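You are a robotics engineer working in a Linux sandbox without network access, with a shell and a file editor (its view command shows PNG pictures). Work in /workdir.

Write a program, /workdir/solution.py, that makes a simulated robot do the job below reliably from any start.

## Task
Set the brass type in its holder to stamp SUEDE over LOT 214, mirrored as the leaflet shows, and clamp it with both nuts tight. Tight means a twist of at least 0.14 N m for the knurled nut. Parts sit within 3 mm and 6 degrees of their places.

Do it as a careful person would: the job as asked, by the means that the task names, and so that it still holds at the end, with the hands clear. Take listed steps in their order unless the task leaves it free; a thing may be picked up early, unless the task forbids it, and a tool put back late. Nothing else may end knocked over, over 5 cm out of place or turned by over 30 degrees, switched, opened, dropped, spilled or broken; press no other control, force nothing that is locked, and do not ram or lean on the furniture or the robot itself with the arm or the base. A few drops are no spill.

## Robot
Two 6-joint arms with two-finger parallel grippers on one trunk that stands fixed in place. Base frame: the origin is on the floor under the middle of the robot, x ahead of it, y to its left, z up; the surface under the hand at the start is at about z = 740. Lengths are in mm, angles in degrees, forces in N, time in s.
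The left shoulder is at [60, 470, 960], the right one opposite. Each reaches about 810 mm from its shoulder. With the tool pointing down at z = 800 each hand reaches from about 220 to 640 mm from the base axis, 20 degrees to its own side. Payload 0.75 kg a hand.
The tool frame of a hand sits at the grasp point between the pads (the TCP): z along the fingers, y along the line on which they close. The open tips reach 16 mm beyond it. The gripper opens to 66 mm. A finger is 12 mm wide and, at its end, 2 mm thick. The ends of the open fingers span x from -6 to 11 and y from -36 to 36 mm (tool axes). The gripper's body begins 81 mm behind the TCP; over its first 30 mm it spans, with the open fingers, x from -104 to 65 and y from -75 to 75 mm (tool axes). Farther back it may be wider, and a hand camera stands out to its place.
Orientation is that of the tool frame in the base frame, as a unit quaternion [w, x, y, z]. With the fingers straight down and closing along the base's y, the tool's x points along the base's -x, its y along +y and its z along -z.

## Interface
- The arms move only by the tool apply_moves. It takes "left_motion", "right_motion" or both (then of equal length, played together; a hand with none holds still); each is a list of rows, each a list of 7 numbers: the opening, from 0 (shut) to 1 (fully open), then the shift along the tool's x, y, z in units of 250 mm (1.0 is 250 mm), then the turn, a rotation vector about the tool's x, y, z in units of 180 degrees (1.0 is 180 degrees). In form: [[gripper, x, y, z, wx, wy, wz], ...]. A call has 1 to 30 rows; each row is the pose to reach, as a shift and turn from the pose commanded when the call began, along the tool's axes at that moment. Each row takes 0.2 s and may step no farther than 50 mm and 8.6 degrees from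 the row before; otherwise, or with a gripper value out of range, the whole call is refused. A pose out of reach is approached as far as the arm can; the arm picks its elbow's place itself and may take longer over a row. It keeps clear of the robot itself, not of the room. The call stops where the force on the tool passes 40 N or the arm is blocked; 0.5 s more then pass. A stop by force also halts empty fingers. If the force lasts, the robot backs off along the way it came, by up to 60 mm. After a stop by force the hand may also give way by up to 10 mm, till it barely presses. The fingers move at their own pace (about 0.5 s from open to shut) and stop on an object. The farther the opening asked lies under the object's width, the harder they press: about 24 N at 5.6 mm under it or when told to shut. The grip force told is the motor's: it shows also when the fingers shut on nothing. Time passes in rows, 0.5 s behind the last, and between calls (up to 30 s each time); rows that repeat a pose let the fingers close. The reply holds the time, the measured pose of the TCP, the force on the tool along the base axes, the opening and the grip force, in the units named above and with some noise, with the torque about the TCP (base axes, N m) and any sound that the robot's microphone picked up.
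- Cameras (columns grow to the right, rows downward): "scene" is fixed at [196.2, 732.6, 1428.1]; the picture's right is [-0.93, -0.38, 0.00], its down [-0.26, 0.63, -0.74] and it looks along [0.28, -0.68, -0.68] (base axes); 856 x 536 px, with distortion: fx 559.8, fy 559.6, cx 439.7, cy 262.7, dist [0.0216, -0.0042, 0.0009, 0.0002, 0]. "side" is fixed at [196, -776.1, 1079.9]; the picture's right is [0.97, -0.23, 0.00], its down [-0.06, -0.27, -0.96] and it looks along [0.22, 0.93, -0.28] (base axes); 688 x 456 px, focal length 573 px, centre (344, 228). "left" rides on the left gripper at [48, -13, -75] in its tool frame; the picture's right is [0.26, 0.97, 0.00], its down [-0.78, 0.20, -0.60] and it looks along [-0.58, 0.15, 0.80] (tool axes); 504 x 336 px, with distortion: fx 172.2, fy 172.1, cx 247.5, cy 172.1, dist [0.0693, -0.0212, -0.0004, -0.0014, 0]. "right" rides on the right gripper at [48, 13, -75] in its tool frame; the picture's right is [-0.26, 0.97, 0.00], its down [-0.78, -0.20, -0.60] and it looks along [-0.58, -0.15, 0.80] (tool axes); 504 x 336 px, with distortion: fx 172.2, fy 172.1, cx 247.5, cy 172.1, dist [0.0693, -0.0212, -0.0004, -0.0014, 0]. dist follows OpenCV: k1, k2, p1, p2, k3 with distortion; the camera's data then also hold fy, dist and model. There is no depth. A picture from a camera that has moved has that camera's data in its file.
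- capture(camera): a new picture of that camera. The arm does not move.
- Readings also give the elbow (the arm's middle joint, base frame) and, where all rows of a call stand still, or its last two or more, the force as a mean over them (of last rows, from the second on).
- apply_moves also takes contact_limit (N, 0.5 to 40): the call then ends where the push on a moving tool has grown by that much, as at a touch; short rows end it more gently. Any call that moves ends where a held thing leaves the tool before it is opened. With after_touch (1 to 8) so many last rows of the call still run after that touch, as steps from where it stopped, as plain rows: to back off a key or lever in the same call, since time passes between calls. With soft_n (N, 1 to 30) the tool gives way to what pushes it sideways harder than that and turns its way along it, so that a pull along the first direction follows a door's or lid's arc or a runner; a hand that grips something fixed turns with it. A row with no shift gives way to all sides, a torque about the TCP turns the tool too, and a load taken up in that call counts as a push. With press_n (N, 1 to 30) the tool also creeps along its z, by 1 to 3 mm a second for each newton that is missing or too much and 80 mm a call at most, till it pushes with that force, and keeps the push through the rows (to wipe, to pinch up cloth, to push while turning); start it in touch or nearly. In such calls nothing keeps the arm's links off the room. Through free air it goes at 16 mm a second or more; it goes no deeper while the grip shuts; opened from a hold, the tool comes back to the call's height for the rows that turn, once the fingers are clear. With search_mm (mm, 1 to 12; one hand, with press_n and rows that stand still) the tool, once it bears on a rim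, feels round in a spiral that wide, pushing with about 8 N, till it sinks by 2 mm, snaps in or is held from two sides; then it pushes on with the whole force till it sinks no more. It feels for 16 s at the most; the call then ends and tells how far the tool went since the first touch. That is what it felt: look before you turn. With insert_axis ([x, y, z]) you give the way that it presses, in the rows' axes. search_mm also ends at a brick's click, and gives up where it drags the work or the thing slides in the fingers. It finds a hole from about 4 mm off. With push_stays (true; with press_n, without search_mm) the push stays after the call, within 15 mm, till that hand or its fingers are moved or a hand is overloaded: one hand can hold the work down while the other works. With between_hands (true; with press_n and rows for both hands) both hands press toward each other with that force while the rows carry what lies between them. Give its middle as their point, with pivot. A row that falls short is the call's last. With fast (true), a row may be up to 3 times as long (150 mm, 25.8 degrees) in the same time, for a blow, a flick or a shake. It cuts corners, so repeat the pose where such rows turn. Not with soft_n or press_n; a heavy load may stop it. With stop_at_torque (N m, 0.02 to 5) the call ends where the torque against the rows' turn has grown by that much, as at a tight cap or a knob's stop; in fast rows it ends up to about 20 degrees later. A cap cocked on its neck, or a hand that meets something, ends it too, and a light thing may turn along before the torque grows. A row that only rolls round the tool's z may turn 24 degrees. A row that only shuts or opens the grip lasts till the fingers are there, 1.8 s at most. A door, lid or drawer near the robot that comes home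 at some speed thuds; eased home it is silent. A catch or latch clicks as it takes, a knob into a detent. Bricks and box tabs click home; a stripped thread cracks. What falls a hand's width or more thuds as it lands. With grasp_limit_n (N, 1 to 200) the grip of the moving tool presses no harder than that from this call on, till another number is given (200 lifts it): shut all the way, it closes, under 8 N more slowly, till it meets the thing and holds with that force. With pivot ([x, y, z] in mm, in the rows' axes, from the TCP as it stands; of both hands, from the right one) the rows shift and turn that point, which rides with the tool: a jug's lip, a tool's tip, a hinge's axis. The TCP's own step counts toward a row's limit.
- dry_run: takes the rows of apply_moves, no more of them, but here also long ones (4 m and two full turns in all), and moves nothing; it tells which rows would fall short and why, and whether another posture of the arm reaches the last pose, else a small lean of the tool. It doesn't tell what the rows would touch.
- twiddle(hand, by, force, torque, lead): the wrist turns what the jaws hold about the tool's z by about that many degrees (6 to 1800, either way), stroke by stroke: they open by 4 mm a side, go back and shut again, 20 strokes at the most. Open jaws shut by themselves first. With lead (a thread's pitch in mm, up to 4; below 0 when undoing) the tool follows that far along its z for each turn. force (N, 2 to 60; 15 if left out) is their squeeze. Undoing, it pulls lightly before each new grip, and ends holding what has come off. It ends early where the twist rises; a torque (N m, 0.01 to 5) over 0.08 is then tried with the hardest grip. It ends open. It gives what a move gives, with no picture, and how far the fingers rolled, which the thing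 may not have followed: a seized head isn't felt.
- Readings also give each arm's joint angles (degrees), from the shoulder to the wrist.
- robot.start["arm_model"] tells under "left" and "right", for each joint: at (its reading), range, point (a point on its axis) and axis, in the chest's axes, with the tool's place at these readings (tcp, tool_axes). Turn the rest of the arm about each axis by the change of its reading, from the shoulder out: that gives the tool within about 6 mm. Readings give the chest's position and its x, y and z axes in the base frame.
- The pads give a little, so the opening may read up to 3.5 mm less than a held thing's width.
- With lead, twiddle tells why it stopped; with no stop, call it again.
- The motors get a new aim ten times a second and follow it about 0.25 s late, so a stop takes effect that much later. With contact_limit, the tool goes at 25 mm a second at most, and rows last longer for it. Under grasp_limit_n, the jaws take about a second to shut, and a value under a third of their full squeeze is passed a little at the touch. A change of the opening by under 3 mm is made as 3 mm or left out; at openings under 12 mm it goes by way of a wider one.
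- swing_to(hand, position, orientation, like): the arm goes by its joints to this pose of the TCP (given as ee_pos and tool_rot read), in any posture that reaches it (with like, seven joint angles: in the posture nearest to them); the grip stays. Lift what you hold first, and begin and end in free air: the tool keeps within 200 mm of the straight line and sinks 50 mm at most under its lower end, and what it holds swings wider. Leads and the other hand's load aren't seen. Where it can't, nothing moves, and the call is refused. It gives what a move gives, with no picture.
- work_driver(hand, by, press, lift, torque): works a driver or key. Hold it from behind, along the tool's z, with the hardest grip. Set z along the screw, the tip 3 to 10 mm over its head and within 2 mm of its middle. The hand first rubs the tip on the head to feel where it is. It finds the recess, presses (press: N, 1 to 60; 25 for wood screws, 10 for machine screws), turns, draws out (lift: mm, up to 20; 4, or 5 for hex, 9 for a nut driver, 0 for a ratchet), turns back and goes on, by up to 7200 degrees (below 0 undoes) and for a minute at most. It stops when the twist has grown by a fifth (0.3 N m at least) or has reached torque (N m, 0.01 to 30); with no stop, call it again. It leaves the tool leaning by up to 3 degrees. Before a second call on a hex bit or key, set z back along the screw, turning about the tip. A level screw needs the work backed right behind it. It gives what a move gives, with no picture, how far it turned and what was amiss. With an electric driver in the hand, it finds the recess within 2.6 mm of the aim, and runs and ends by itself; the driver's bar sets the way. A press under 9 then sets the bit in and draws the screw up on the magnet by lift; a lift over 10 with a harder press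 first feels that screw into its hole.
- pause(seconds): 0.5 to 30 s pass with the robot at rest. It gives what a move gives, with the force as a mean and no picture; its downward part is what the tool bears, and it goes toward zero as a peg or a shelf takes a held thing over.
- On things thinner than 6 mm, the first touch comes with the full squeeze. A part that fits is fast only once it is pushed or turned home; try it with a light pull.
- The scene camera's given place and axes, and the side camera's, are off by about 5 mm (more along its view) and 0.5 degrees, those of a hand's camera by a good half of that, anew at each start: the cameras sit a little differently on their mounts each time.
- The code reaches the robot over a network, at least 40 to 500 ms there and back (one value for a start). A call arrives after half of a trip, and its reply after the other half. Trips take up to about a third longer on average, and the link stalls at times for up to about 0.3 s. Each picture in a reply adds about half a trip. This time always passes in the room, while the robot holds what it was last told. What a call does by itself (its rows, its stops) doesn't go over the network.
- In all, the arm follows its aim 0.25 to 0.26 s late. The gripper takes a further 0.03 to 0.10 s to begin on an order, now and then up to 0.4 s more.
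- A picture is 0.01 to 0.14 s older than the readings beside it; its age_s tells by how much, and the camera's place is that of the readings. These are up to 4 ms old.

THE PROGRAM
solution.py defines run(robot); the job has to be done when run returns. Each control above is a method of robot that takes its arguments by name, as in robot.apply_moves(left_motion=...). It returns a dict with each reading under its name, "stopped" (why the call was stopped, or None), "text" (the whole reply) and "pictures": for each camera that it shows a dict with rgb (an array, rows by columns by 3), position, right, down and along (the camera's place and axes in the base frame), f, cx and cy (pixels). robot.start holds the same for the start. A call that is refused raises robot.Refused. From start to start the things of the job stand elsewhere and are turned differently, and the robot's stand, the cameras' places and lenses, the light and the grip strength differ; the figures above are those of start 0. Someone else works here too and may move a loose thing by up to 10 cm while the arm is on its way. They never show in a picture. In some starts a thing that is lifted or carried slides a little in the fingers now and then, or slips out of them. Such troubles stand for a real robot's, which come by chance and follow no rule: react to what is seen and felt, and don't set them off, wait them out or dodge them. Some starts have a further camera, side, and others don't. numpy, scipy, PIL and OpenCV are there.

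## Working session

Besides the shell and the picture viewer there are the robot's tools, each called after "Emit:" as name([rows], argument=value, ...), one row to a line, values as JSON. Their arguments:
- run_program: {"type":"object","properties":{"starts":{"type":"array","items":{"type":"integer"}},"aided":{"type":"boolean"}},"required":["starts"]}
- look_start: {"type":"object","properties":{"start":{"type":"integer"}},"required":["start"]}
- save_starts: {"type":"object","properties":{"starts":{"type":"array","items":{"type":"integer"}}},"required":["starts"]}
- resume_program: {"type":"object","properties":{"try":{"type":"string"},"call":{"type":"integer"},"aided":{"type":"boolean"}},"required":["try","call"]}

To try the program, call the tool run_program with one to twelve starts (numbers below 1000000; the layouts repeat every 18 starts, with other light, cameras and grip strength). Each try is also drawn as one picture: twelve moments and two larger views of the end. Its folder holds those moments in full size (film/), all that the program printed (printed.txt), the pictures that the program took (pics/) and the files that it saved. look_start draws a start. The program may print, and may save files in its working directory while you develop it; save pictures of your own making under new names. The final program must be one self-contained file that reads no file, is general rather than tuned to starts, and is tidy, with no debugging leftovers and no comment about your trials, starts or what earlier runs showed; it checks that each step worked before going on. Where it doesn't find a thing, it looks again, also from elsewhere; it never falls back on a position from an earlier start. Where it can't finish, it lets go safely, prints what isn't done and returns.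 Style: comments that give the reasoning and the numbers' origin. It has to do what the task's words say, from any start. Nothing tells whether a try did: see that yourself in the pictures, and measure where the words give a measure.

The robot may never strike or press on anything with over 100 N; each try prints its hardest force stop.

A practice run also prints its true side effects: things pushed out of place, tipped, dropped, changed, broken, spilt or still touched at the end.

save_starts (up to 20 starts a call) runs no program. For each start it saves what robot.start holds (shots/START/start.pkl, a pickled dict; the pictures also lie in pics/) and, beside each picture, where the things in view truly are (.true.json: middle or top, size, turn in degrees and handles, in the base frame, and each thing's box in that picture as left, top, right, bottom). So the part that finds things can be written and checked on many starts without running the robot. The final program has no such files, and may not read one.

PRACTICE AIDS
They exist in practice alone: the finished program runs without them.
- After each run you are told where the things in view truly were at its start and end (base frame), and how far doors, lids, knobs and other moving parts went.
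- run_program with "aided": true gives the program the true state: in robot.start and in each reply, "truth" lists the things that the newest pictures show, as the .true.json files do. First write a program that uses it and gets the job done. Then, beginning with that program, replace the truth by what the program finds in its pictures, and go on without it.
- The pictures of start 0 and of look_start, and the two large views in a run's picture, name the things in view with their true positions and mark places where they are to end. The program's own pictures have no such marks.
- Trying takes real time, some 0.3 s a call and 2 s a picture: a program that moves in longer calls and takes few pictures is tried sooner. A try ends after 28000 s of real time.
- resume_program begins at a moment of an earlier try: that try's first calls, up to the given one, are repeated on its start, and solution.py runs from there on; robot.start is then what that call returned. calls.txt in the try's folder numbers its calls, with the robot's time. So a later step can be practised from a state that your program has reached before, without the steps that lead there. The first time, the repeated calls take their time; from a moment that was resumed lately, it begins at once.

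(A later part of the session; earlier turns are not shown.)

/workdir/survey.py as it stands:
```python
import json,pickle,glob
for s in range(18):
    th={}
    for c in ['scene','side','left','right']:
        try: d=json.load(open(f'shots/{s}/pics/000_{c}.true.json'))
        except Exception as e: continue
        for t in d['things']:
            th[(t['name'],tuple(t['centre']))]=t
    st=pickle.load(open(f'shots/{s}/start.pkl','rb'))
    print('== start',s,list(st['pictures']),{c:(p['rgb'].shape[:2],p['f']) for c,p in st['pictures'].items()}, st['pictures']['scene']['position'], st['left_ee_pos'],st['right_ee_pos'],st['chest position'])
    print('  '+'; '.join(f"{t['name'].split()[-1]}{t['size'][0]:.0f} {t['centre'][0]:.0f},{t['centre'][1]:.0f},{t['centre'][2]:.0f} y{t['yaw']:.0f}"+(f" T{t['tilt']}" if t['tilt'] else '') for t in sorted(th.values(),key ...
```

View /workdir/v/a.png

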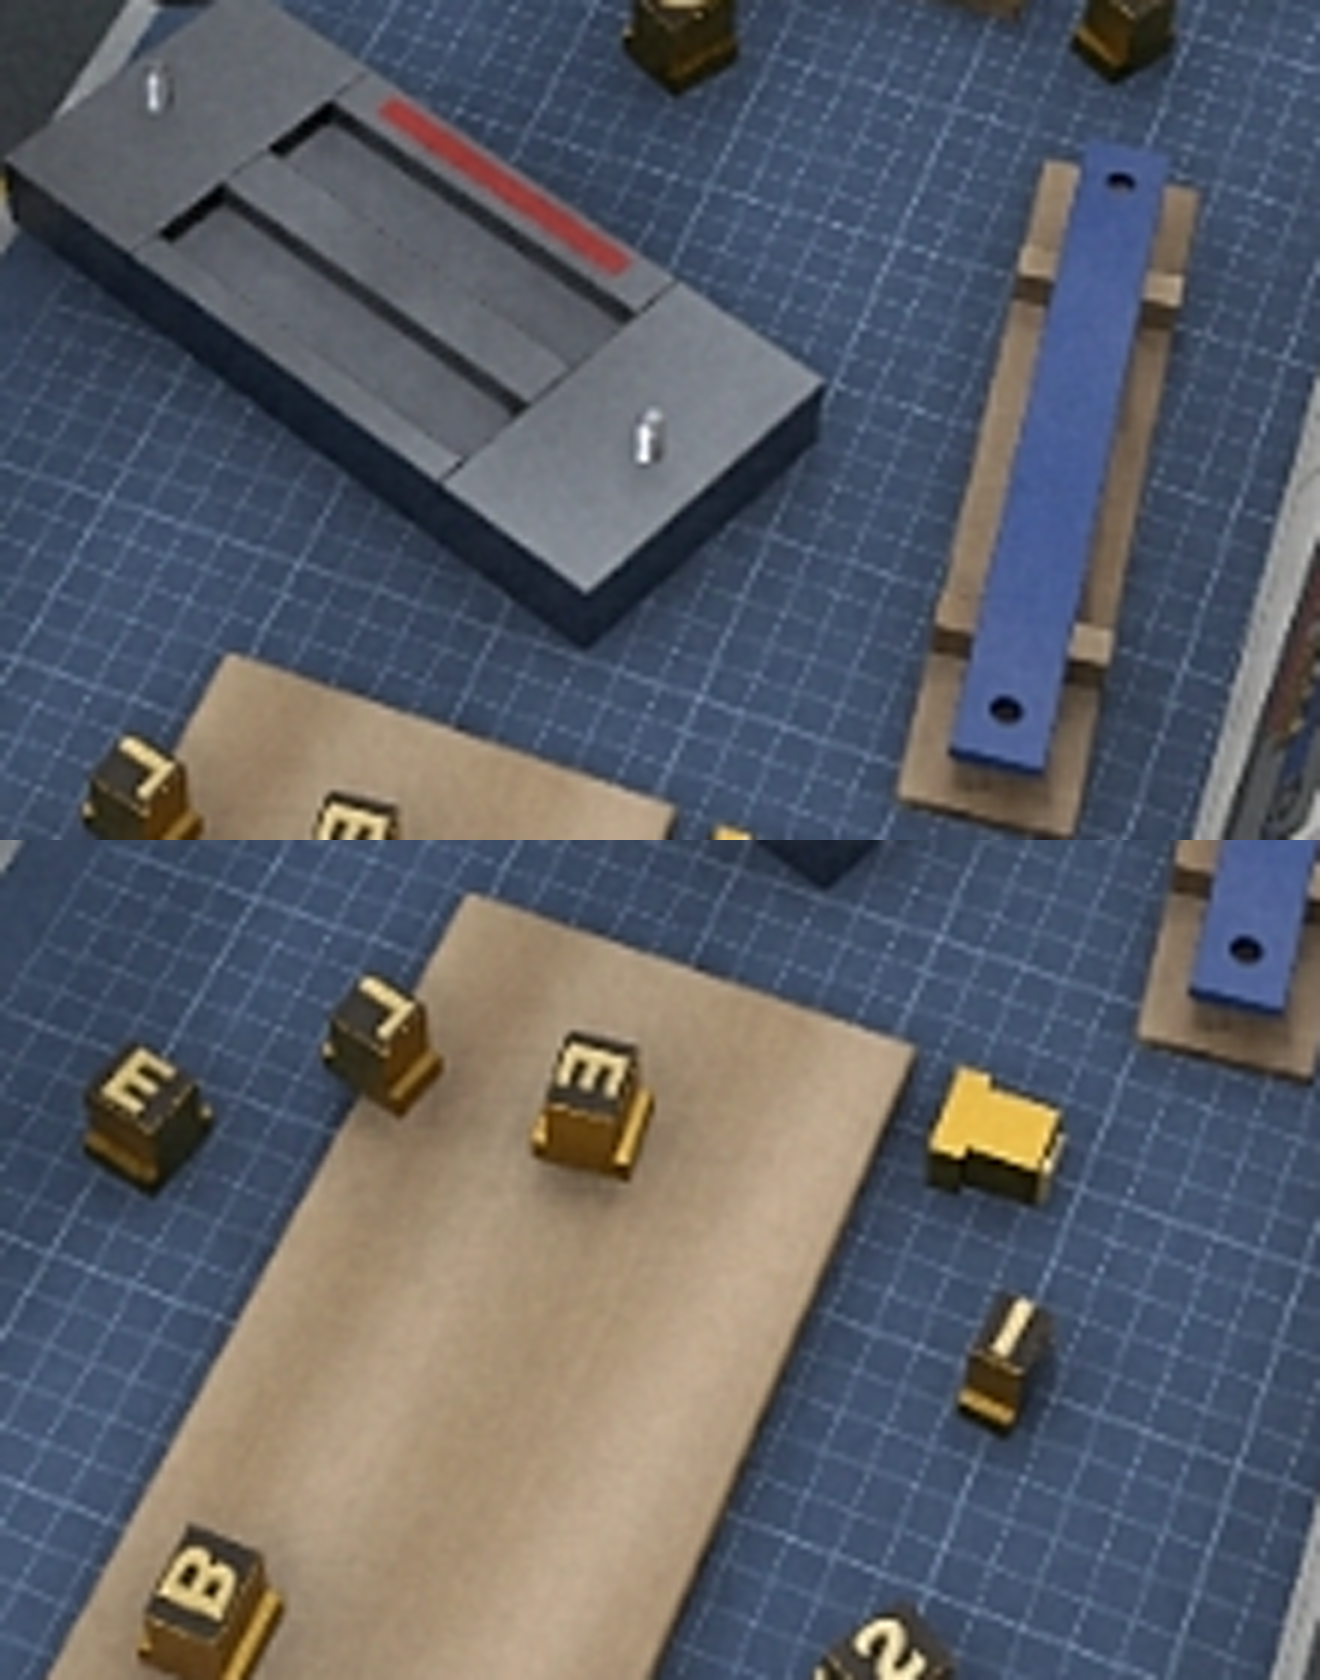

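```bash
cd /workdir; mkdir -p src; cat > src/exp_base.py <<'E'
import numpy as np, pickle, time
from scipy.spatial.transform import Rotation as Rot
np.set_printoptions(precision=2,suppress=True,linewidth=160)
def q2R(q): return Rot.from_quat([q[1],q[2],q[3],q[0]]).as_matrix()
def rv(R): return Rot.from_matrix(R).as_rotvec()
def Rv(v): return Rot.from_rotvec(v).as_matrix()
def Rz(d): return Rv([0,0,np.radians(d)])
def Ry(d): return Rv([0,np.radians(d),0])
def Rx(d): return Rv([np.radians(d),0,0])
DOWN=np.diag([-1.,1,-1])
class X:
    def __init__(s,robot):
        s.r=robot; s.last=robot.start; s.log=[]; s.g={'left':1.,'right':1.}
        s.cmd={h:s.pose(h) for h in ('left','right')}
    def pose(s,h): return np.array(s.last[h+'_ee_pos'],float),q2R(s.last[h+'_tool_rot'])
    def keep(s,rep,tag):
        s.last=rep; s.log.append((tag,rep)); return rep
    def go(s,h,p,R,g=None,step=40,hold=0,**kw):
        p0,R0=s.cmd[h]; p=np.array(p,float)
        if g is not None: s.g[h]=g
        d=R0.T@(p-p0); w=rv(R0.T@R)
        n=int(max(1,np.ceil(np.linalg.norm(d)/step),np.ceil(np.degrees(np.linalg.norm(w))/8)))
        rows=[[s.g[h],*(d*k/n/250),*(w*k/n/np.pi)] for k in range(1,n+1)]
        rows+=[rows[-1]]*hold
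        rep=s.keep(s.r.apply_moves(**{h+'_motion':[list(map(float,r)) for r in rows]},**kw),('go',h,p,R))
        s.cmd[h]=(p,R)
        pm,Rm=s.pose(h)
        print(h,'cmd',p,'err',pm-p,np.degrees(rv(Rm@R.T)),'F',rep[h+'_wrist_force'],'gap',rep[h+'_finger_gap'],rep[h+'_grip_force'],rep['stopped'],list(rep['pictures']),rep['time_s'])
        return rep
    def snap(s,c):
        return s.keep(s.r.capture(camera=c),('snap',c))
    def save(s): pickle.dump(s.log,open('log.pkl','wb'))
E
cat src/exp_base.py > solution.py; cat >> solution.py <<'E'
def run(robot):
    x=X(robot)
    try:
        print([a for a in dir(robot) if not a.startswith('_')])
        x.snap('left'); print(x.last['text']); print(x.last.keys())
        x.go('left',[380,300,900],DOWN); print(x.last['text']); x.snap('left')
        x.go('left',[345,293,830],DOWN); x.snap('left')
        x.go('left',[329,293,800],DOWN); x.snap('left')
        x.go('left',[329,293,800],DOWN,g=0.5,hold=3); x.snap('left')
        x.go('left',[329,293,800],DOWN,g=0.0,hold=3); x.snap('left'); x.snap('scene'); x.snap('side')
        x.go('left',[329,293,850],DOWN,g=1.0,hold=1)
        x.go('left',[490,307,810],DOWN); x.snap('left')
        x.go('left',[480,413,810],DOWN); x.snap('left')
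        x.go('left',[400,200,860],DOWN)
        x.go('left',[385,50,830],DOWN@Rz(-82)); x.snap('left')
        x.go('left',[450,40,810],DOWN@Rz(-82)); x.snap('left')
        x.go('left',[430,50,860],DOWN); x.snap('left')
        x.go('left',[540,70,830],DOWN); x.snap('left')
        x.go('left',[540,0,850],Ry(-30)@DOWN); x.snap('left')
        x.go('left',[540,100,850],Ry(-30)@DOWN); x.snap('left')
    finally: x.save()
E
```

```text
(no output)
```

Emit:
run_program(starts=[0], aided=true)

```text
start 0: the program ran to its end; ended at 31 s after 31 calls; force stops 0; side effects: none; picture: runs/003_start0/film.png
truly, at the start (base frame, mm): type holder middle [375.0, 50.0, 759.0], turned -8.0 degrees; brass type middle [342.0, -41.0, 753.0], turned 138.0 degrees; brass type middle [538.0, 245.0, 753.0], turned 177.0 degrees; brass type middle [587.0, -142.0, 753.0], turned -11.0 degrees; brass type middle [541.0, 339.0, 753.0], turned -7.0 degrees; brass type middle [281.0, 394.0, 753.0], turned -89.0 degrees; brass type middle [315.0, -152.0, 753.0], turned -3.0 degrees; brass type middle [329.0, 293.0, 753.0], turned 4.0 degrees; brass type middle [521.0, -95.0, 753.0], turned -120.0 degrees; spacer block middle [484.0, 307.0, 750.0], turned -131.0 degrees; brass type middle [308.0, 201.0, 753.0], turned -166.0 degrees; brass type middle [512.0, -155.0, 753.0], turned 16.0 degrees; brass type middle [363.0, 155.0, 753.0], turned 41.0 degrees; clamp bar middle [535.0, 70.0, 758.0], turned -90.0 degrees; knurled nut middle [467.0, 413.0, 751.0], turned -118.0 degrees; knurled nut middle [388.0, -304.0, 744.0], turned 95.0 degrees
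truly, at the end (base frame, mm): type holder middle [375.0, 50.0, 759.0], turned -8.0 degrees; brass type middle [342.0, -41.0, 753.0], turned 138.0 degrees; brass type middle [538.0, 245.0, 753.0], turned 177.0 degrees; brass type middle [587.0, -142.0, 753.0], turned -11.0 degrees; brass type middle [541.0, 339.0, 753.0], turned -7.0 degrees; brass type middle [281.0, 394.0, 753.0], turned -89.0 degrees; brass type middle [315.0, -152.0, 753.0], turned -3.0 degrees; brass type middle [329.0, 293.0, 753.0], turned 4.0 degrees; brass type middle [521.0, -95.0, 753.0], turned -120.0 degrees; spacer block middle [484.0, 307.0, 750.0], turned -131.0 degrees; brass type middle [308.0, 201.0, 753.0], turned -166.0 degrees; brass type middle [512.0, -155.0, 753.0], turned 16.0 degrees; brass type middle [363.0, 155.0, 753.0], turned 41.0 degrees; clamp bar middle [535.0, 70.0, 758.0], turned -90.0 degrees; knurled nut middle [467.0, 413.0, 751.0], turned -118.0 degrees; knurled nut middle [388.0, -304.0, 744.0], turned 95.0 degrees
['stopped', 'text', 'taken', 'truth', 'pictures'])
left cmd [380. 300. 900.] err [-0.4 -1.8 -3.7] [ 0.23  0.8  -0.23] F [11.7, -6.3, -1.4] gap 65.9 0.0 None [] 2.0
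time_s: 2.0
left_ee_pos: [379.6, 298.2, 896.3]
left_tool_rot: [-0.007, 0.002, 1.0, 0.002]
left_wrist_force: [11.7, -6.3, -1.4]
left_moment: [0.17, 0.18, -0.02]
left_finger_gap: 65.9
left_grip_force: 0.0
left_joint angles: [28.2, 9.1, 0.0, 111.0, 0.2, 60.7, 27.9]
left_elbow: [153.9, 420.1, 1247.1]
right_ee_pos: [378.8, -176.9, 977.8]
right_tool_rot: [-0.003, 0.0, 1.0, -0.004]
right_wrist_force: [-1.2, -1.3, -1.2]
right_moment: [0.07, -0.22, 0.01]
right_finger_gap: 65.9
right_grip_force: 0.0
right_joint angles: [42.6, 16.0, 0.0, 84.4, 0.0, 80.2, 42.5]
right_elbow: [163.0, -375.0, 1231.9]
left joints allow a turn about the tool's z of: [200.0, -140.0]
chest position: [0.1, -0.0, 960.0]
chest axes: [[1.0, 0.0, 0.0], [0.0, 1.0, 0.0], [0.0, 0.0, 1.0]]
left cmd [345. 293. 830.] err [ 5.1 -0.8  8.6] [-0.57 -0.57 -0.11] F [2.8, -1.0, 5.2] gap 65.9 0.0 None [] 3.5
left cmd [329. 293. 800.] err [ 4.7 -3.   8. ] [-0.57 -0.69 -0.11] F [3.2, -1.7, 5.2] gap 65.9 0.0 None [] 4.8
left cmd [329. 293. 800.] err [ 3.1 -3.7  6.4] [-0.57 -0.57 -0.11] F [0.5, 0.7, 4.0] gap 32.9 0.0 None [] 7.0
left cmd [329. 293. 800.] err [ 2.3 -2.9  5. ] [-0.57 -0.69 -0.11] F [3.5, -2.5, 3.7] gap 0.0 18.9 None [] 9.2
left cmd [329. 293. 850.] err [-4.2  0.8 -5.9] [0.57 1.15 0.  ] F [-1.0, 1.2, -8.2] gap 65.9 0.0 None [] 11.7
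left cmd [490. 307. 810.] err [-5.8  1.1  3.3] [-0.34 -0.11 -0.11] F [-14.7, 4.8, 1.6] gap 65.9 0.0 None [] 13.5
left cmd [480. 413. 810.] err [-3.4 -3.2 -8.6] [-0.23  1.49 -0.23] F [15.5, -2.0, -3.9] gap 65.9 0.0 None [] 15.3
left cmd [400. 200. 860.] err [-2.1  3.4 -4.8] [0.46 0.8  0.  ] F [-5.6, 4.8, -4.3] gap 65.9 0.1 None [] 17.6
left cmd [385.  50. 830.] err [0.6 1.4 3.1] [-0.11 -0.4  -0.44] F [-12.0, 17.2, 0.6] gap 65.9 0.2 None [] 20.6
left cmd [450.  40. 810.] err [-0.7  0.2  1.4] [ 0.24 -0.1   0.13] F [-18.3, 20.1, 0.3] gap 65.9 0.0 None [] 22.1
left cmd [430.  50. 860.] err [  1.    2.7 -17.1] [1.26 0.92 0.57] F [18.6, -20.8, -3.5] gap 65.9 0.1 None [] 25.4
left cmd [540.  70. 830.] err [-41.4  -9.2  14. ] [ 0.   -0.23  0.  ] F [-11.2, 10.6, 0.8] gap 65.9 0.0 None [] 27.0
left cmd [540.   0. 850.] err [-42.2  -2.8 -12.3] [1.53 1.51 0.05] F [19.3, -27.4, -3.2] gap 65.9 0.0 None [] 29.1
left cmd [540. 100. 850.] err [-39.6  -2.1  -6.4] [ 1.09  1.04 -0.07] F [13.4, -15.2, -3.9] gap 65.9 0.0 None [] 30.9
```

```bash
cd /workdir; ls runs/003_start0 runs/003_start0/pics | tr '\n' ' '; head -5 runs/003_start0/printed.txt | cut -c1-400; cat > mont.py <<'E'
import cv2,numpy as np,sys
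def mont(files,out,cols=3,scale=1.0,label=True):
    ims=[]
    for f in files:
        im=cv2.imread(f) if isinstance(f,str) else f.copy()
        if scale!=1: im=cv2.resize(im,None,fx=scale,fy=scale,interpolation=cv2.INTER_CUBIC if scale>1 else cv2.INTER_AREA)
        if label and isinstance(f,str): cv2.putText(im,f.split('/')[-1][:-4],(3,14),0,0.5,(0,255,255),1)
        ims.append(im)
    H=max(i.shape[0] for i in ims); W=max(i.shape[1] for i in ims)
    ims=[np.pad(i,((0,H-i.shape[0]),(0,W-i.shape[1]),(0,0))) for i in ims]
    while len(ims)%cols: ims.append(np.zeros_like(ims[0]))
    cv2.imwrite(out,np.vstack([np.hstack(ims[i:i+cols]) for i in range(0,len(ims),cols)]))
if __name__=='__main__':
    mont(sys.argv[4:],sys.argv[1],int(sys.argv[2]),float(sys.argv[3]))
E
python3 mont.py v/a.png 2 1.7 $(ls runs/003_start0/pics/*left.png | sed -n 3,8p);  python3 mont.py v/b.png 2 1.7 $(ls runs/003_start0/pics/*left.png | sed -n 9,16p)
```

```text
runs/003_start0: calls.txt film film.png log.pkl pics printed.txt solution.py  runs/003_start0/pics: 000_left.json 000_left.png 000_right.json 000_right.png 000_scene.json 000_scene.png 000_side.json 000_side.png 001_left.json 001_left.png 003_left.json 003_left.png 005_left.json 005_left.png 007_left.json 007_left.png 010_left.json 010_left.png 012_left.json 012_left.png 013_scene.json 013_scene.png 014_side.json 014_side.png 017_left.json 017_left.png 020_left.json 020_left.png 024_left.json 024_left.png 026_left.json 026_left.png 028_left.json 028_left.png 031_left.json 031_left.png 033_left.json 033_left.png 036_left.json 036_left.png ['Refused', 'start']
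taken
dict_keys(['stopped', 'text', 'taken', 'truth', 'pictures'])
left cmd [380. 300. 900.] err [-0.4 -1.8 -3.7] [ 0.23  0.8  -0.23] F [11.7, -6.3, -1.4] gap 65.9 0.0 None [] 2.0
time_s: 2.0
```

View /workdir/v/a.png

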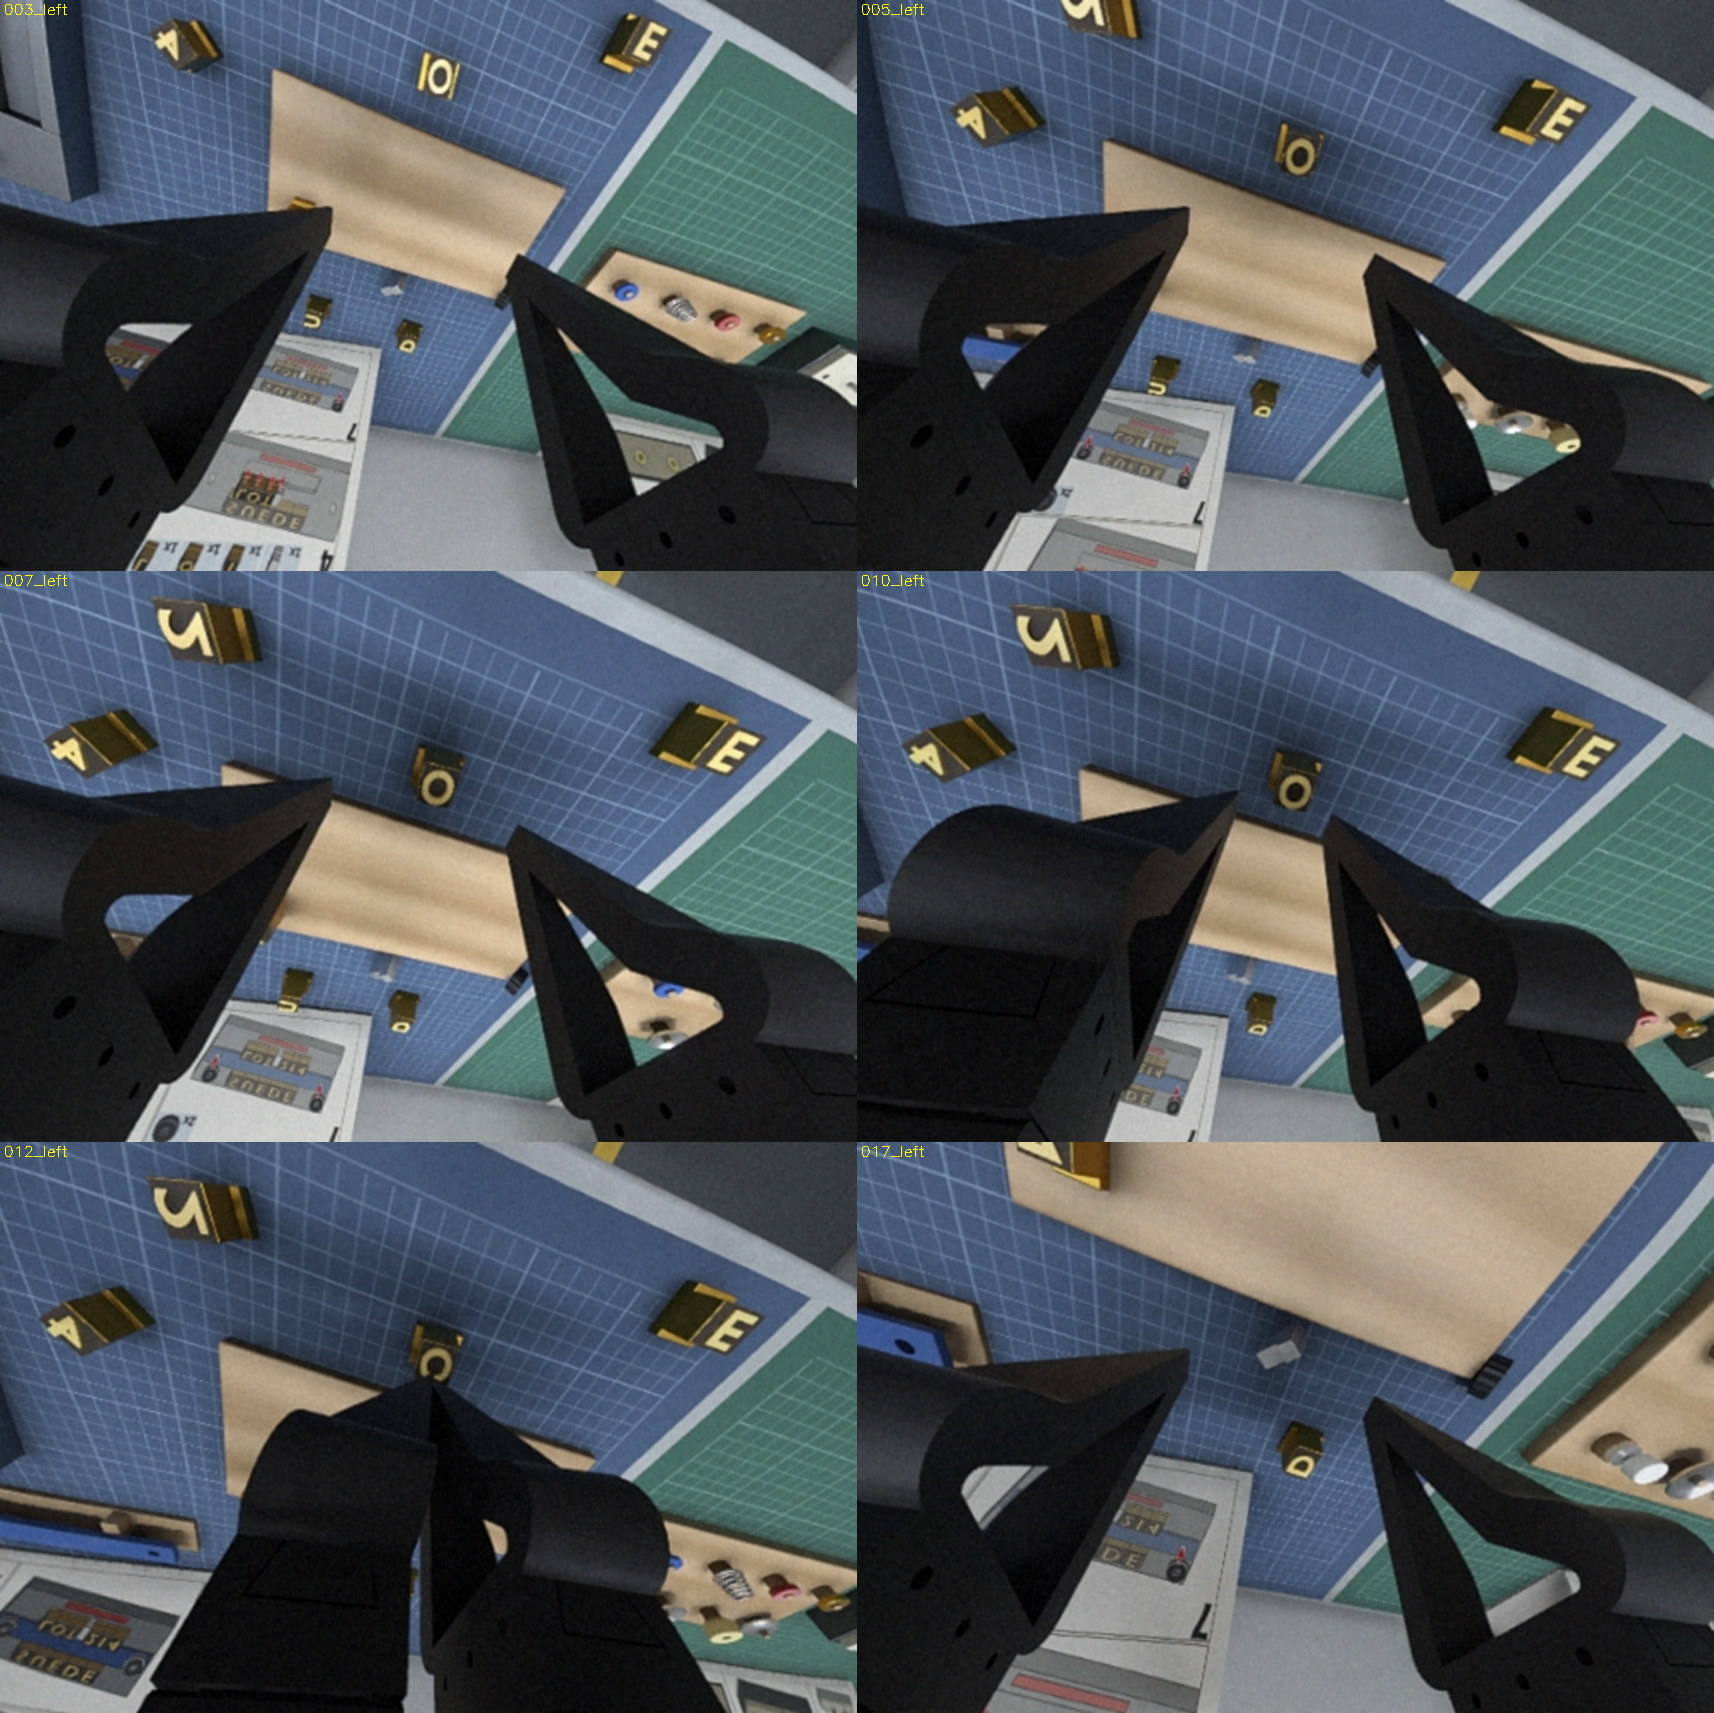

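View /workdir/v/b.png

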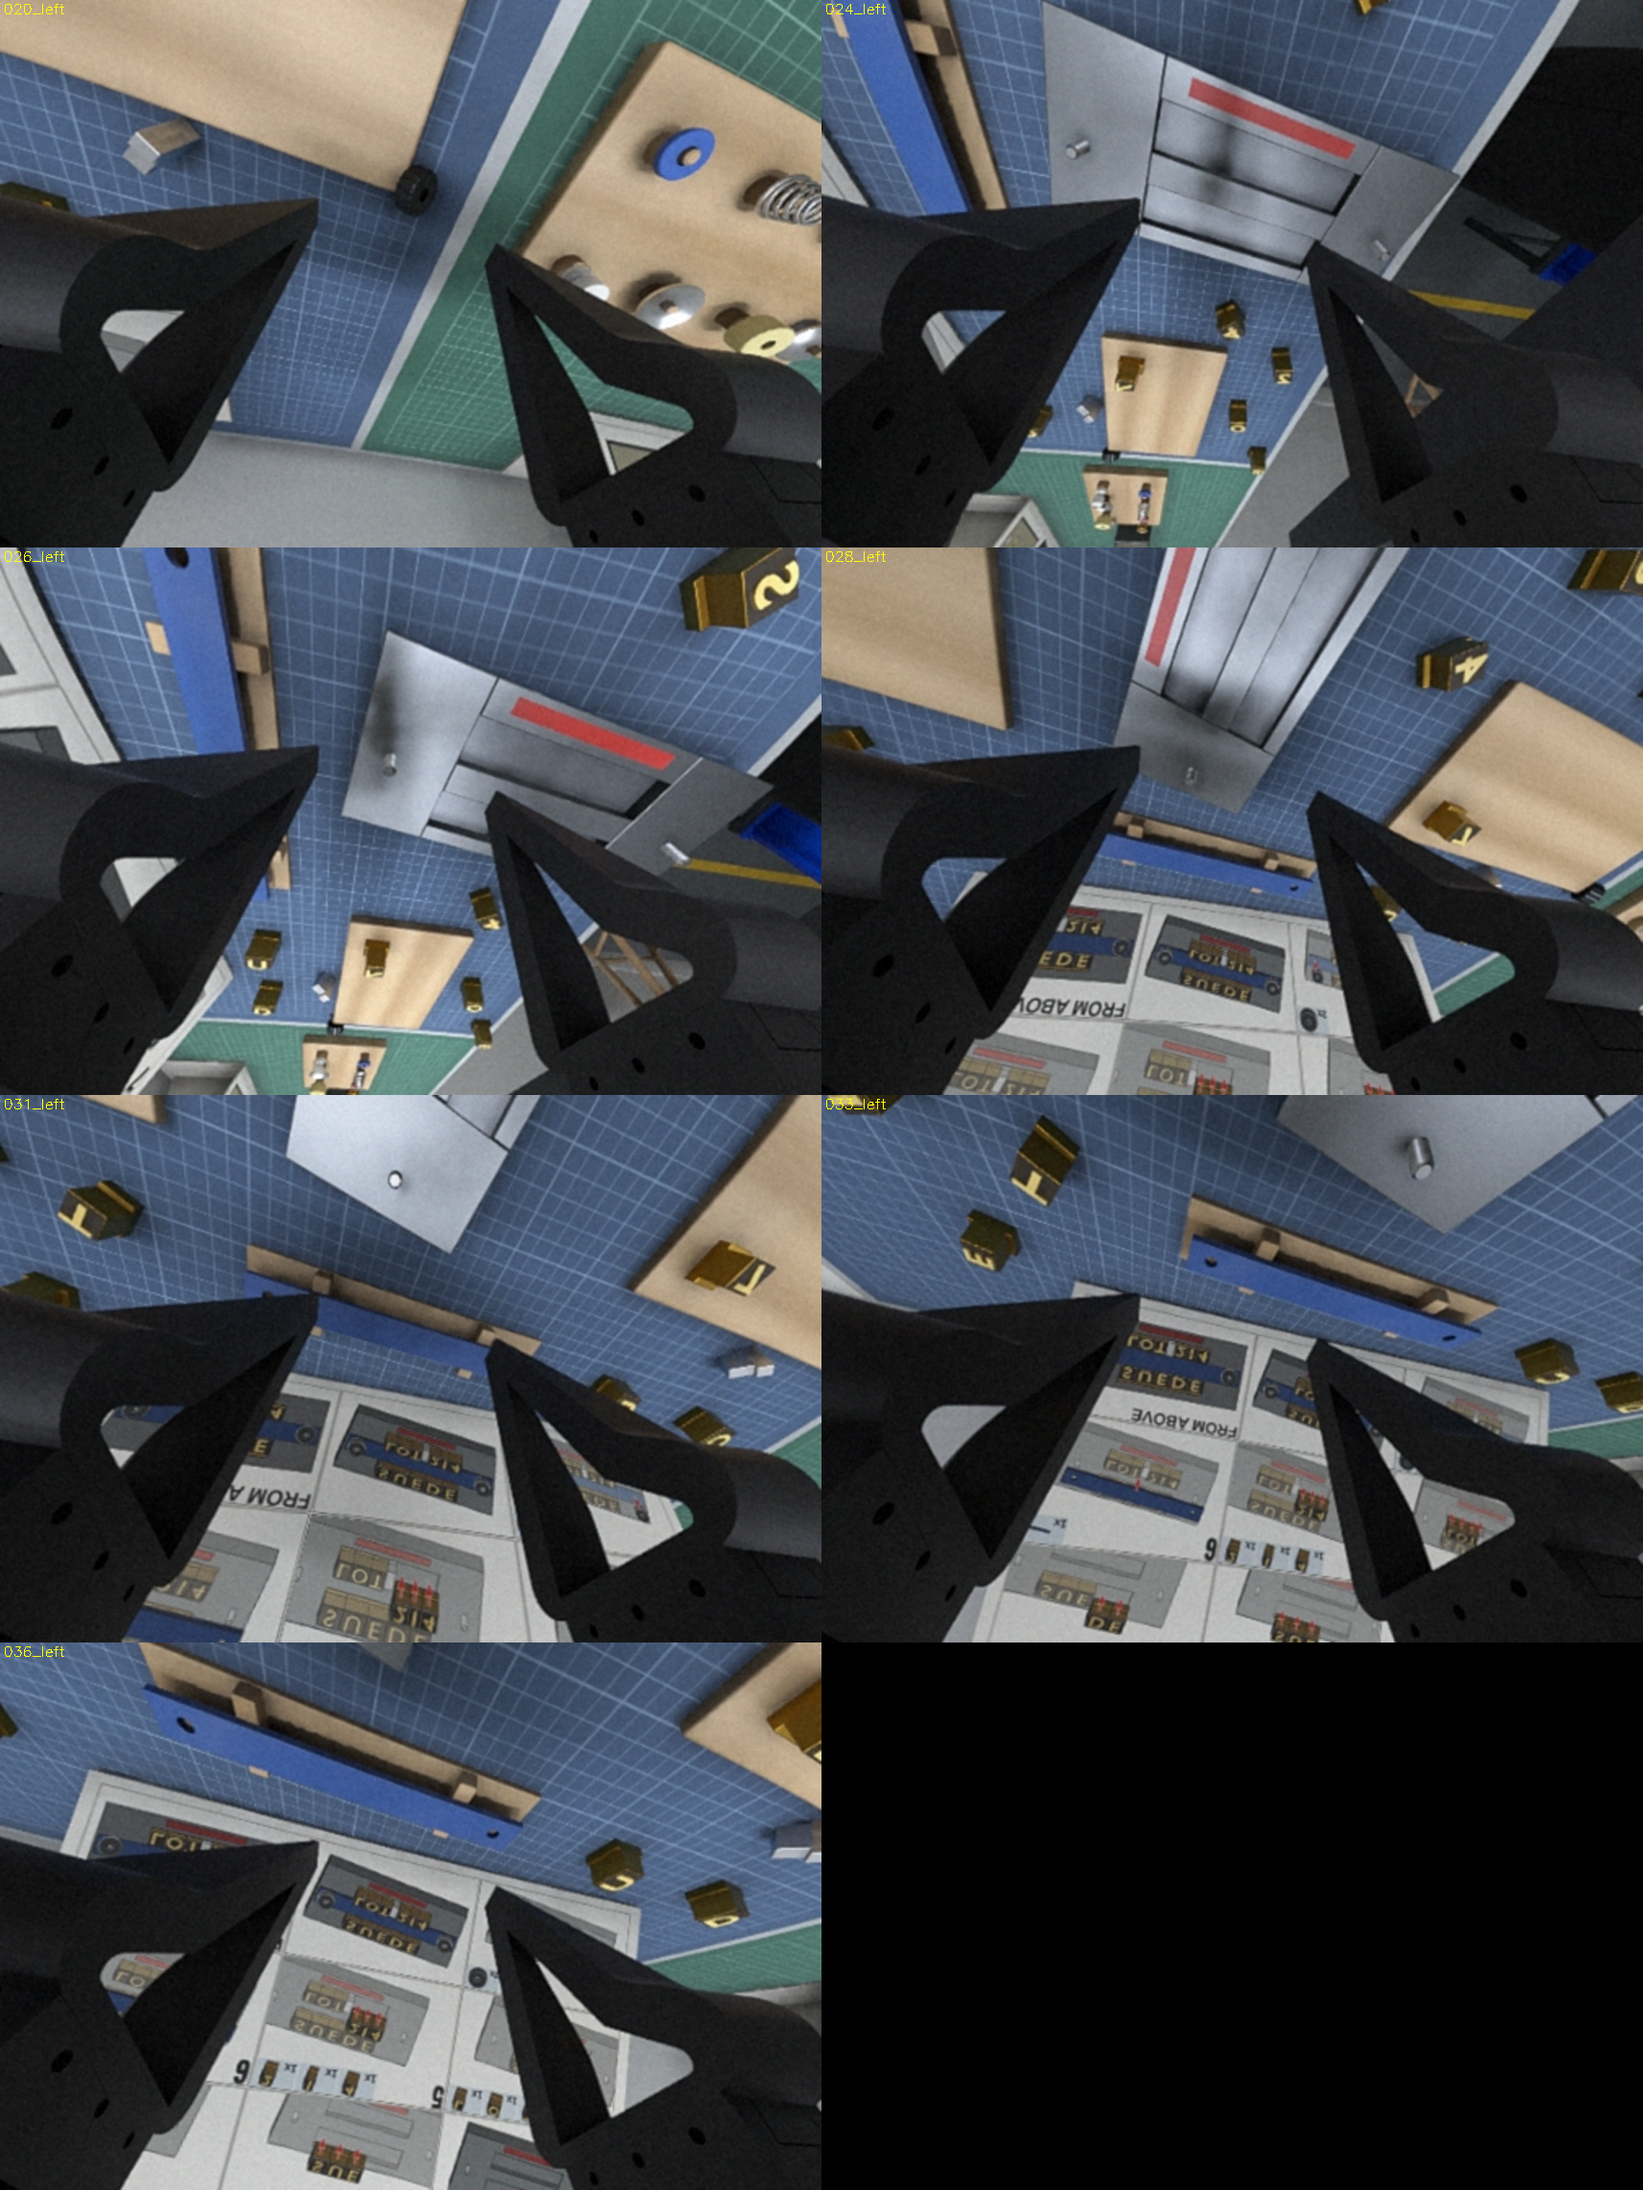

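Emit:
save_starts(starts=[18,19,20,21,22,23,24,25,26,27,28,29,30,31,32,33,34,35,1000,1001])

```text
shots/18: start.pkl, pics/000_scene.true.json, pics/000_right.true.json, pics/000_left.true.json, pics/000_side.true.json
shots/19: start.pkl, pics/000_scene.true.json, pics/000_right.true.json, pics/000_left.true.json, pics/000_side.true.json
shots/20: start.pkl, pics/000_scene.true.json, pics/000_right.true.json, pics/000_left.true.json, pics/000_side.true.json
shots/21: start.pkl, pics/000_scene.true.json, pics/000_right.true.json, pics/000_left.true.json, pics/000_side.true.json
shots/22: start.pkl, pics/000_scene.true.json, pics/000_right.true.json, pics/000_left.true.json, pics/000_side.true.json
shots/23: start.pkl, pics/000_scene.true.json, pics/000_right.true.json, pics/000_left.true.json, pics/000_side.true.json
shots/24: start.pkl, pics/000_scene.true.json, pics/000_right.true.json, pics/000_left.true.json, pics/000_side.true.json
shots/25: start.pkl, pics/000_scene.true.json, pics/000_right.true.json, pics/000_left.true.json, pics/000_side.true.json
shots/26: start.pkl, pics/000_scene.true.json, pics/000_right.true.json, pics/000_left.true.json, pics/000_side.true.json
shots/27: start.pkl, pics/000_scene.true.json, pics/000_right.true.json, pics/000_left.true.json, pics/000_side.true.json
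shots/28: start.pkl, pics/000_scene.true.json, pics/000_right.true.json, pics/000_left.true.json, pics/000_side.true.json
shots/29: start.pkl, pics/000_scene.true.json, pics/000_right.true.json, pics/000_left.true.json, pics/000_side.true.json
shots/30: start.pkl, pics/000_scene.true.json, pics/000_right.true.json, pics/000_left.true.json, pics/000_side.true.json
shots/31: start.pkl, pics/000_scene.true.json, pics/000_right.true.json, pics/000_left.true.json, pics/000_side.true.json
shots/32: start.pkl, pics/000_scene.true.json, pics/000_right.true.json, pics/000_left.true.json, pics/000_side.true.json
shots/33: start.pkl, pics/000_scene.true.json, pics/000_right.true.json, pics/000_left.true.json, pics/000_side.true.json
shots/34: start.pkl, pics/000_scene.true.json, pics/000_right.true.json, pics/000_left.true.json, pics/000_side.true.json
shots/35: start.pkl, pics/000_scene.true.json, pics/000_right.true.json, pics/000_left.true.json, pics/000_side.true.json
shots/1000: start.pkl, pics/000_scene.true.json, pics/000_right.true.json, pics/000_left.true.json, pics/000_side.true.json
shots/1001: start.pkl, pics/000_scene.true.json, pics/000_right.true.json, pics/000_left.true.json, pics/000_side.true.json
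```

```bash
cd /workdir; sed -i 's/for s in range(18):/import sys\nfor s in map(int,sys.argv[1:]):/' survey.py; python3 survey.py 18 19 35 1000; python3 - <<'E'
import pickle,json
for s in list(range(36))+[1000,1001]:
    st=pickle.load(open(f'/workdir/shots/{s}/start.pkl','rb'))
    p=st['pictures']
    print(s,'side' in p,p['left']['f'],p['left']['cx'],p['left']['cy'],p['left']['dist'][:2],p['right']['cx'],p['left']['rgb'].shape, st['arm_model']['left']['point'][1],st['arm_model']['right']['point'][1]) if s%4==0 else None
E
```

```text
== start 18 ['scene', 'right', 'left', 'side'] {'scene': ((536, 856), 724.1), 'right': ((336, 504), 172.2), 'left': ((336, 504), 172.2), 'side': ((456, 688), 626.4)} [  27.   728.5 1344.3] [373.7, 187.5, 1014.6] [325.0, -140.4, 1030.3] [0.2, 0.0, 960.1]
  type12 512,-155,753 y16; type15 315,-152,753 y-3; type15 308,201,753 y-166; type16 521,-95,753 y-120; type17 363,155,753 y41; type18 329,293,753 y4; type19 587,-142,753 y-11; type19 281,394,753 y-89; type20 342,-41,753 y138; type22 538,245,753 y177; type22 541,339,753 y-7; bar190 535,70,758 y-90; nut22 467,413,751 y-118 T50; nut22 388,-304,744 y95; block9 484,307,750 y-131 T104; holder196 375,50,759 y-8
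== start 19 ['scene', 'right', 'left', 'side'] {'scene': ((536, 856), 724.1), 'right': ((336, 504), 172.2), 'left': ((336, 504), 172.2), 'side': ((456, 688), 534.9)} [-155.7  698.2 1860.5] [348.0, 311.9, 1010.0] [287.4, -39.1, 1043.6] [-0.1, -0.2, 960.0]
  type12 568,-32,753 y-7; type15 418,-17,763 y76; type15 417,539,748 y150 T90; type16 549,19,748 y2 T90; type17 553,307,753 y-31; type18 662,388,753 y-100; type19 375,-48,753 y168; type19 467,-14,763 y96; type20 568,-106,753 y-123; type22 350,294,753 y-82; type22 445,261,753 y60; bar190 576,160,758 y-84; nut22 367,413,744 y-78; nut22 351,-139,744 y171; block9 581,354,750 y-103; holder196 413,146,759 y159
== start 35 ['scene', 'right', 'left', 'side'] {'scene': ((536, 856), 586.8), 'right': ((336, 504), 172.2), 'left': ((336, 504), 172.2), 'side': ((456, 688), 474.9)} [ 278.9  780.3 1392.9] [335.1, 115.0, 1000.9] [373.7, -186.5, 988.3] [-0.1, 0.1, 960.1]
  type12 485,-56,753 y88; type15 581,-44,753 y170; type15 579,94,753 y-14; type16 416,-73,753 y-92; type17 594,-283,763 y156; type18 388,58,753 y156; type19 444,-150,753 y-114; type19 530,373,763 y89; type20 421,-212,753 y-98; type22 623,258,756 y-142 T33; type22 422,343,753 y55; bar190 657,73,758 y-93; nut22 712,344,744 y-157; nut22 402,-154,744 y98; block9 567,433,760 y-104; holder196 501,83,759 y92
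== start 1000 ['scene', 'right', 'left', 'side'] {'scene': ((536, 856), 689.5), 'right': ((336, 504), 172.2), 'left': ((336, 504), 172.2), 'side': ((456, 688), 516.4)} [ 193.   821.8 1378.7] [339.5, 244.9, 1072.1] [347.7, -65.1, 1004.2] [0.1, 0.1, 960.0]
  type12 617,-41,753 y-77; type15 572,-89,753 y65; type15 379,332,753 y-5; type16 481,-188,763 y148; type17 459,-2,748 y101 T90; type18 566,256,753 y-82; type19 502,55,753 y83; type19 408,37,753 y0; type20 618,-171,753 y45; type22 350,424,753 y108; type22 577,331,753 y-161; bar190 593,123,758 y-100; nut22 624,403,744 y143; nut22 359,-5,744 y-1; block9 394,84,750 y-41; holder196 437,184,759 y-174
0 True 172.2 247.5 172.1 [ 0.0693 -0.0212] 247.5 (336, 504, 3) [60.0, 470.0, 0.0] [60.0, -470.0, 0.0]
4 True 172.2 247.5 172.1 [ 0.0693 -0.0212] 247.5 (336, 504, 3) [60.0, 470.0, 0.0] [60.0, -470.0, 0.0]
8 True 172.2 247.5 172.1 [ 0.0693 -0.0212] 247.5 (336, 504, 3) [60.0, 470.0, 0.0] [60.0, -470.0, 0.0]
12 True 172.2 247.5 172.1 [ 0.0693 -0.0212] 247.5 (336, 504, 3) [60.0, 470.0, 0.0] [60.0, -470.0, 0.0]
16 True 172.2 247.5 172.1 [ 0.0693 -0.0212] 247.5 (336, 504, 3) [60.0, 470.0, 0.0] [60.0, -470.0, 0.0]
20 True 172.2 247.5 172.1 [ 0.0693 -0.0212] 247.5 (336, 504, 3) [60.0, 470.0, 0.0] [60.0, -470.0, 0.0]
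24 True 172.2 247.5 172.1 [ 0.0693 -0.0212] 247.5 (336, 504, 3) [60.0, 470.0, 0.0] [60.0, -470.0, 0.0]
28 True 172.2 247.5 172.1 [ 0.0693 -0.0212] 247.5 (336, 504, 3) [60.0, 470.0, 0.0] [60.0, -470.0, 0.0]
32 True 172.2 247.5 172.1 [ 0.0693 -0.0212] 247.5 (336, 504, 3) [60.0, 470.0, 0.0] [60.0, -470.0, 0.0]
1000 True 172.2 247.5 172.1 [ 0.0693 -0.0212] 247.5 (336, 504, 3) [60.0, 470.0, 0.0] [60.0, -470.0, 0.0]
```

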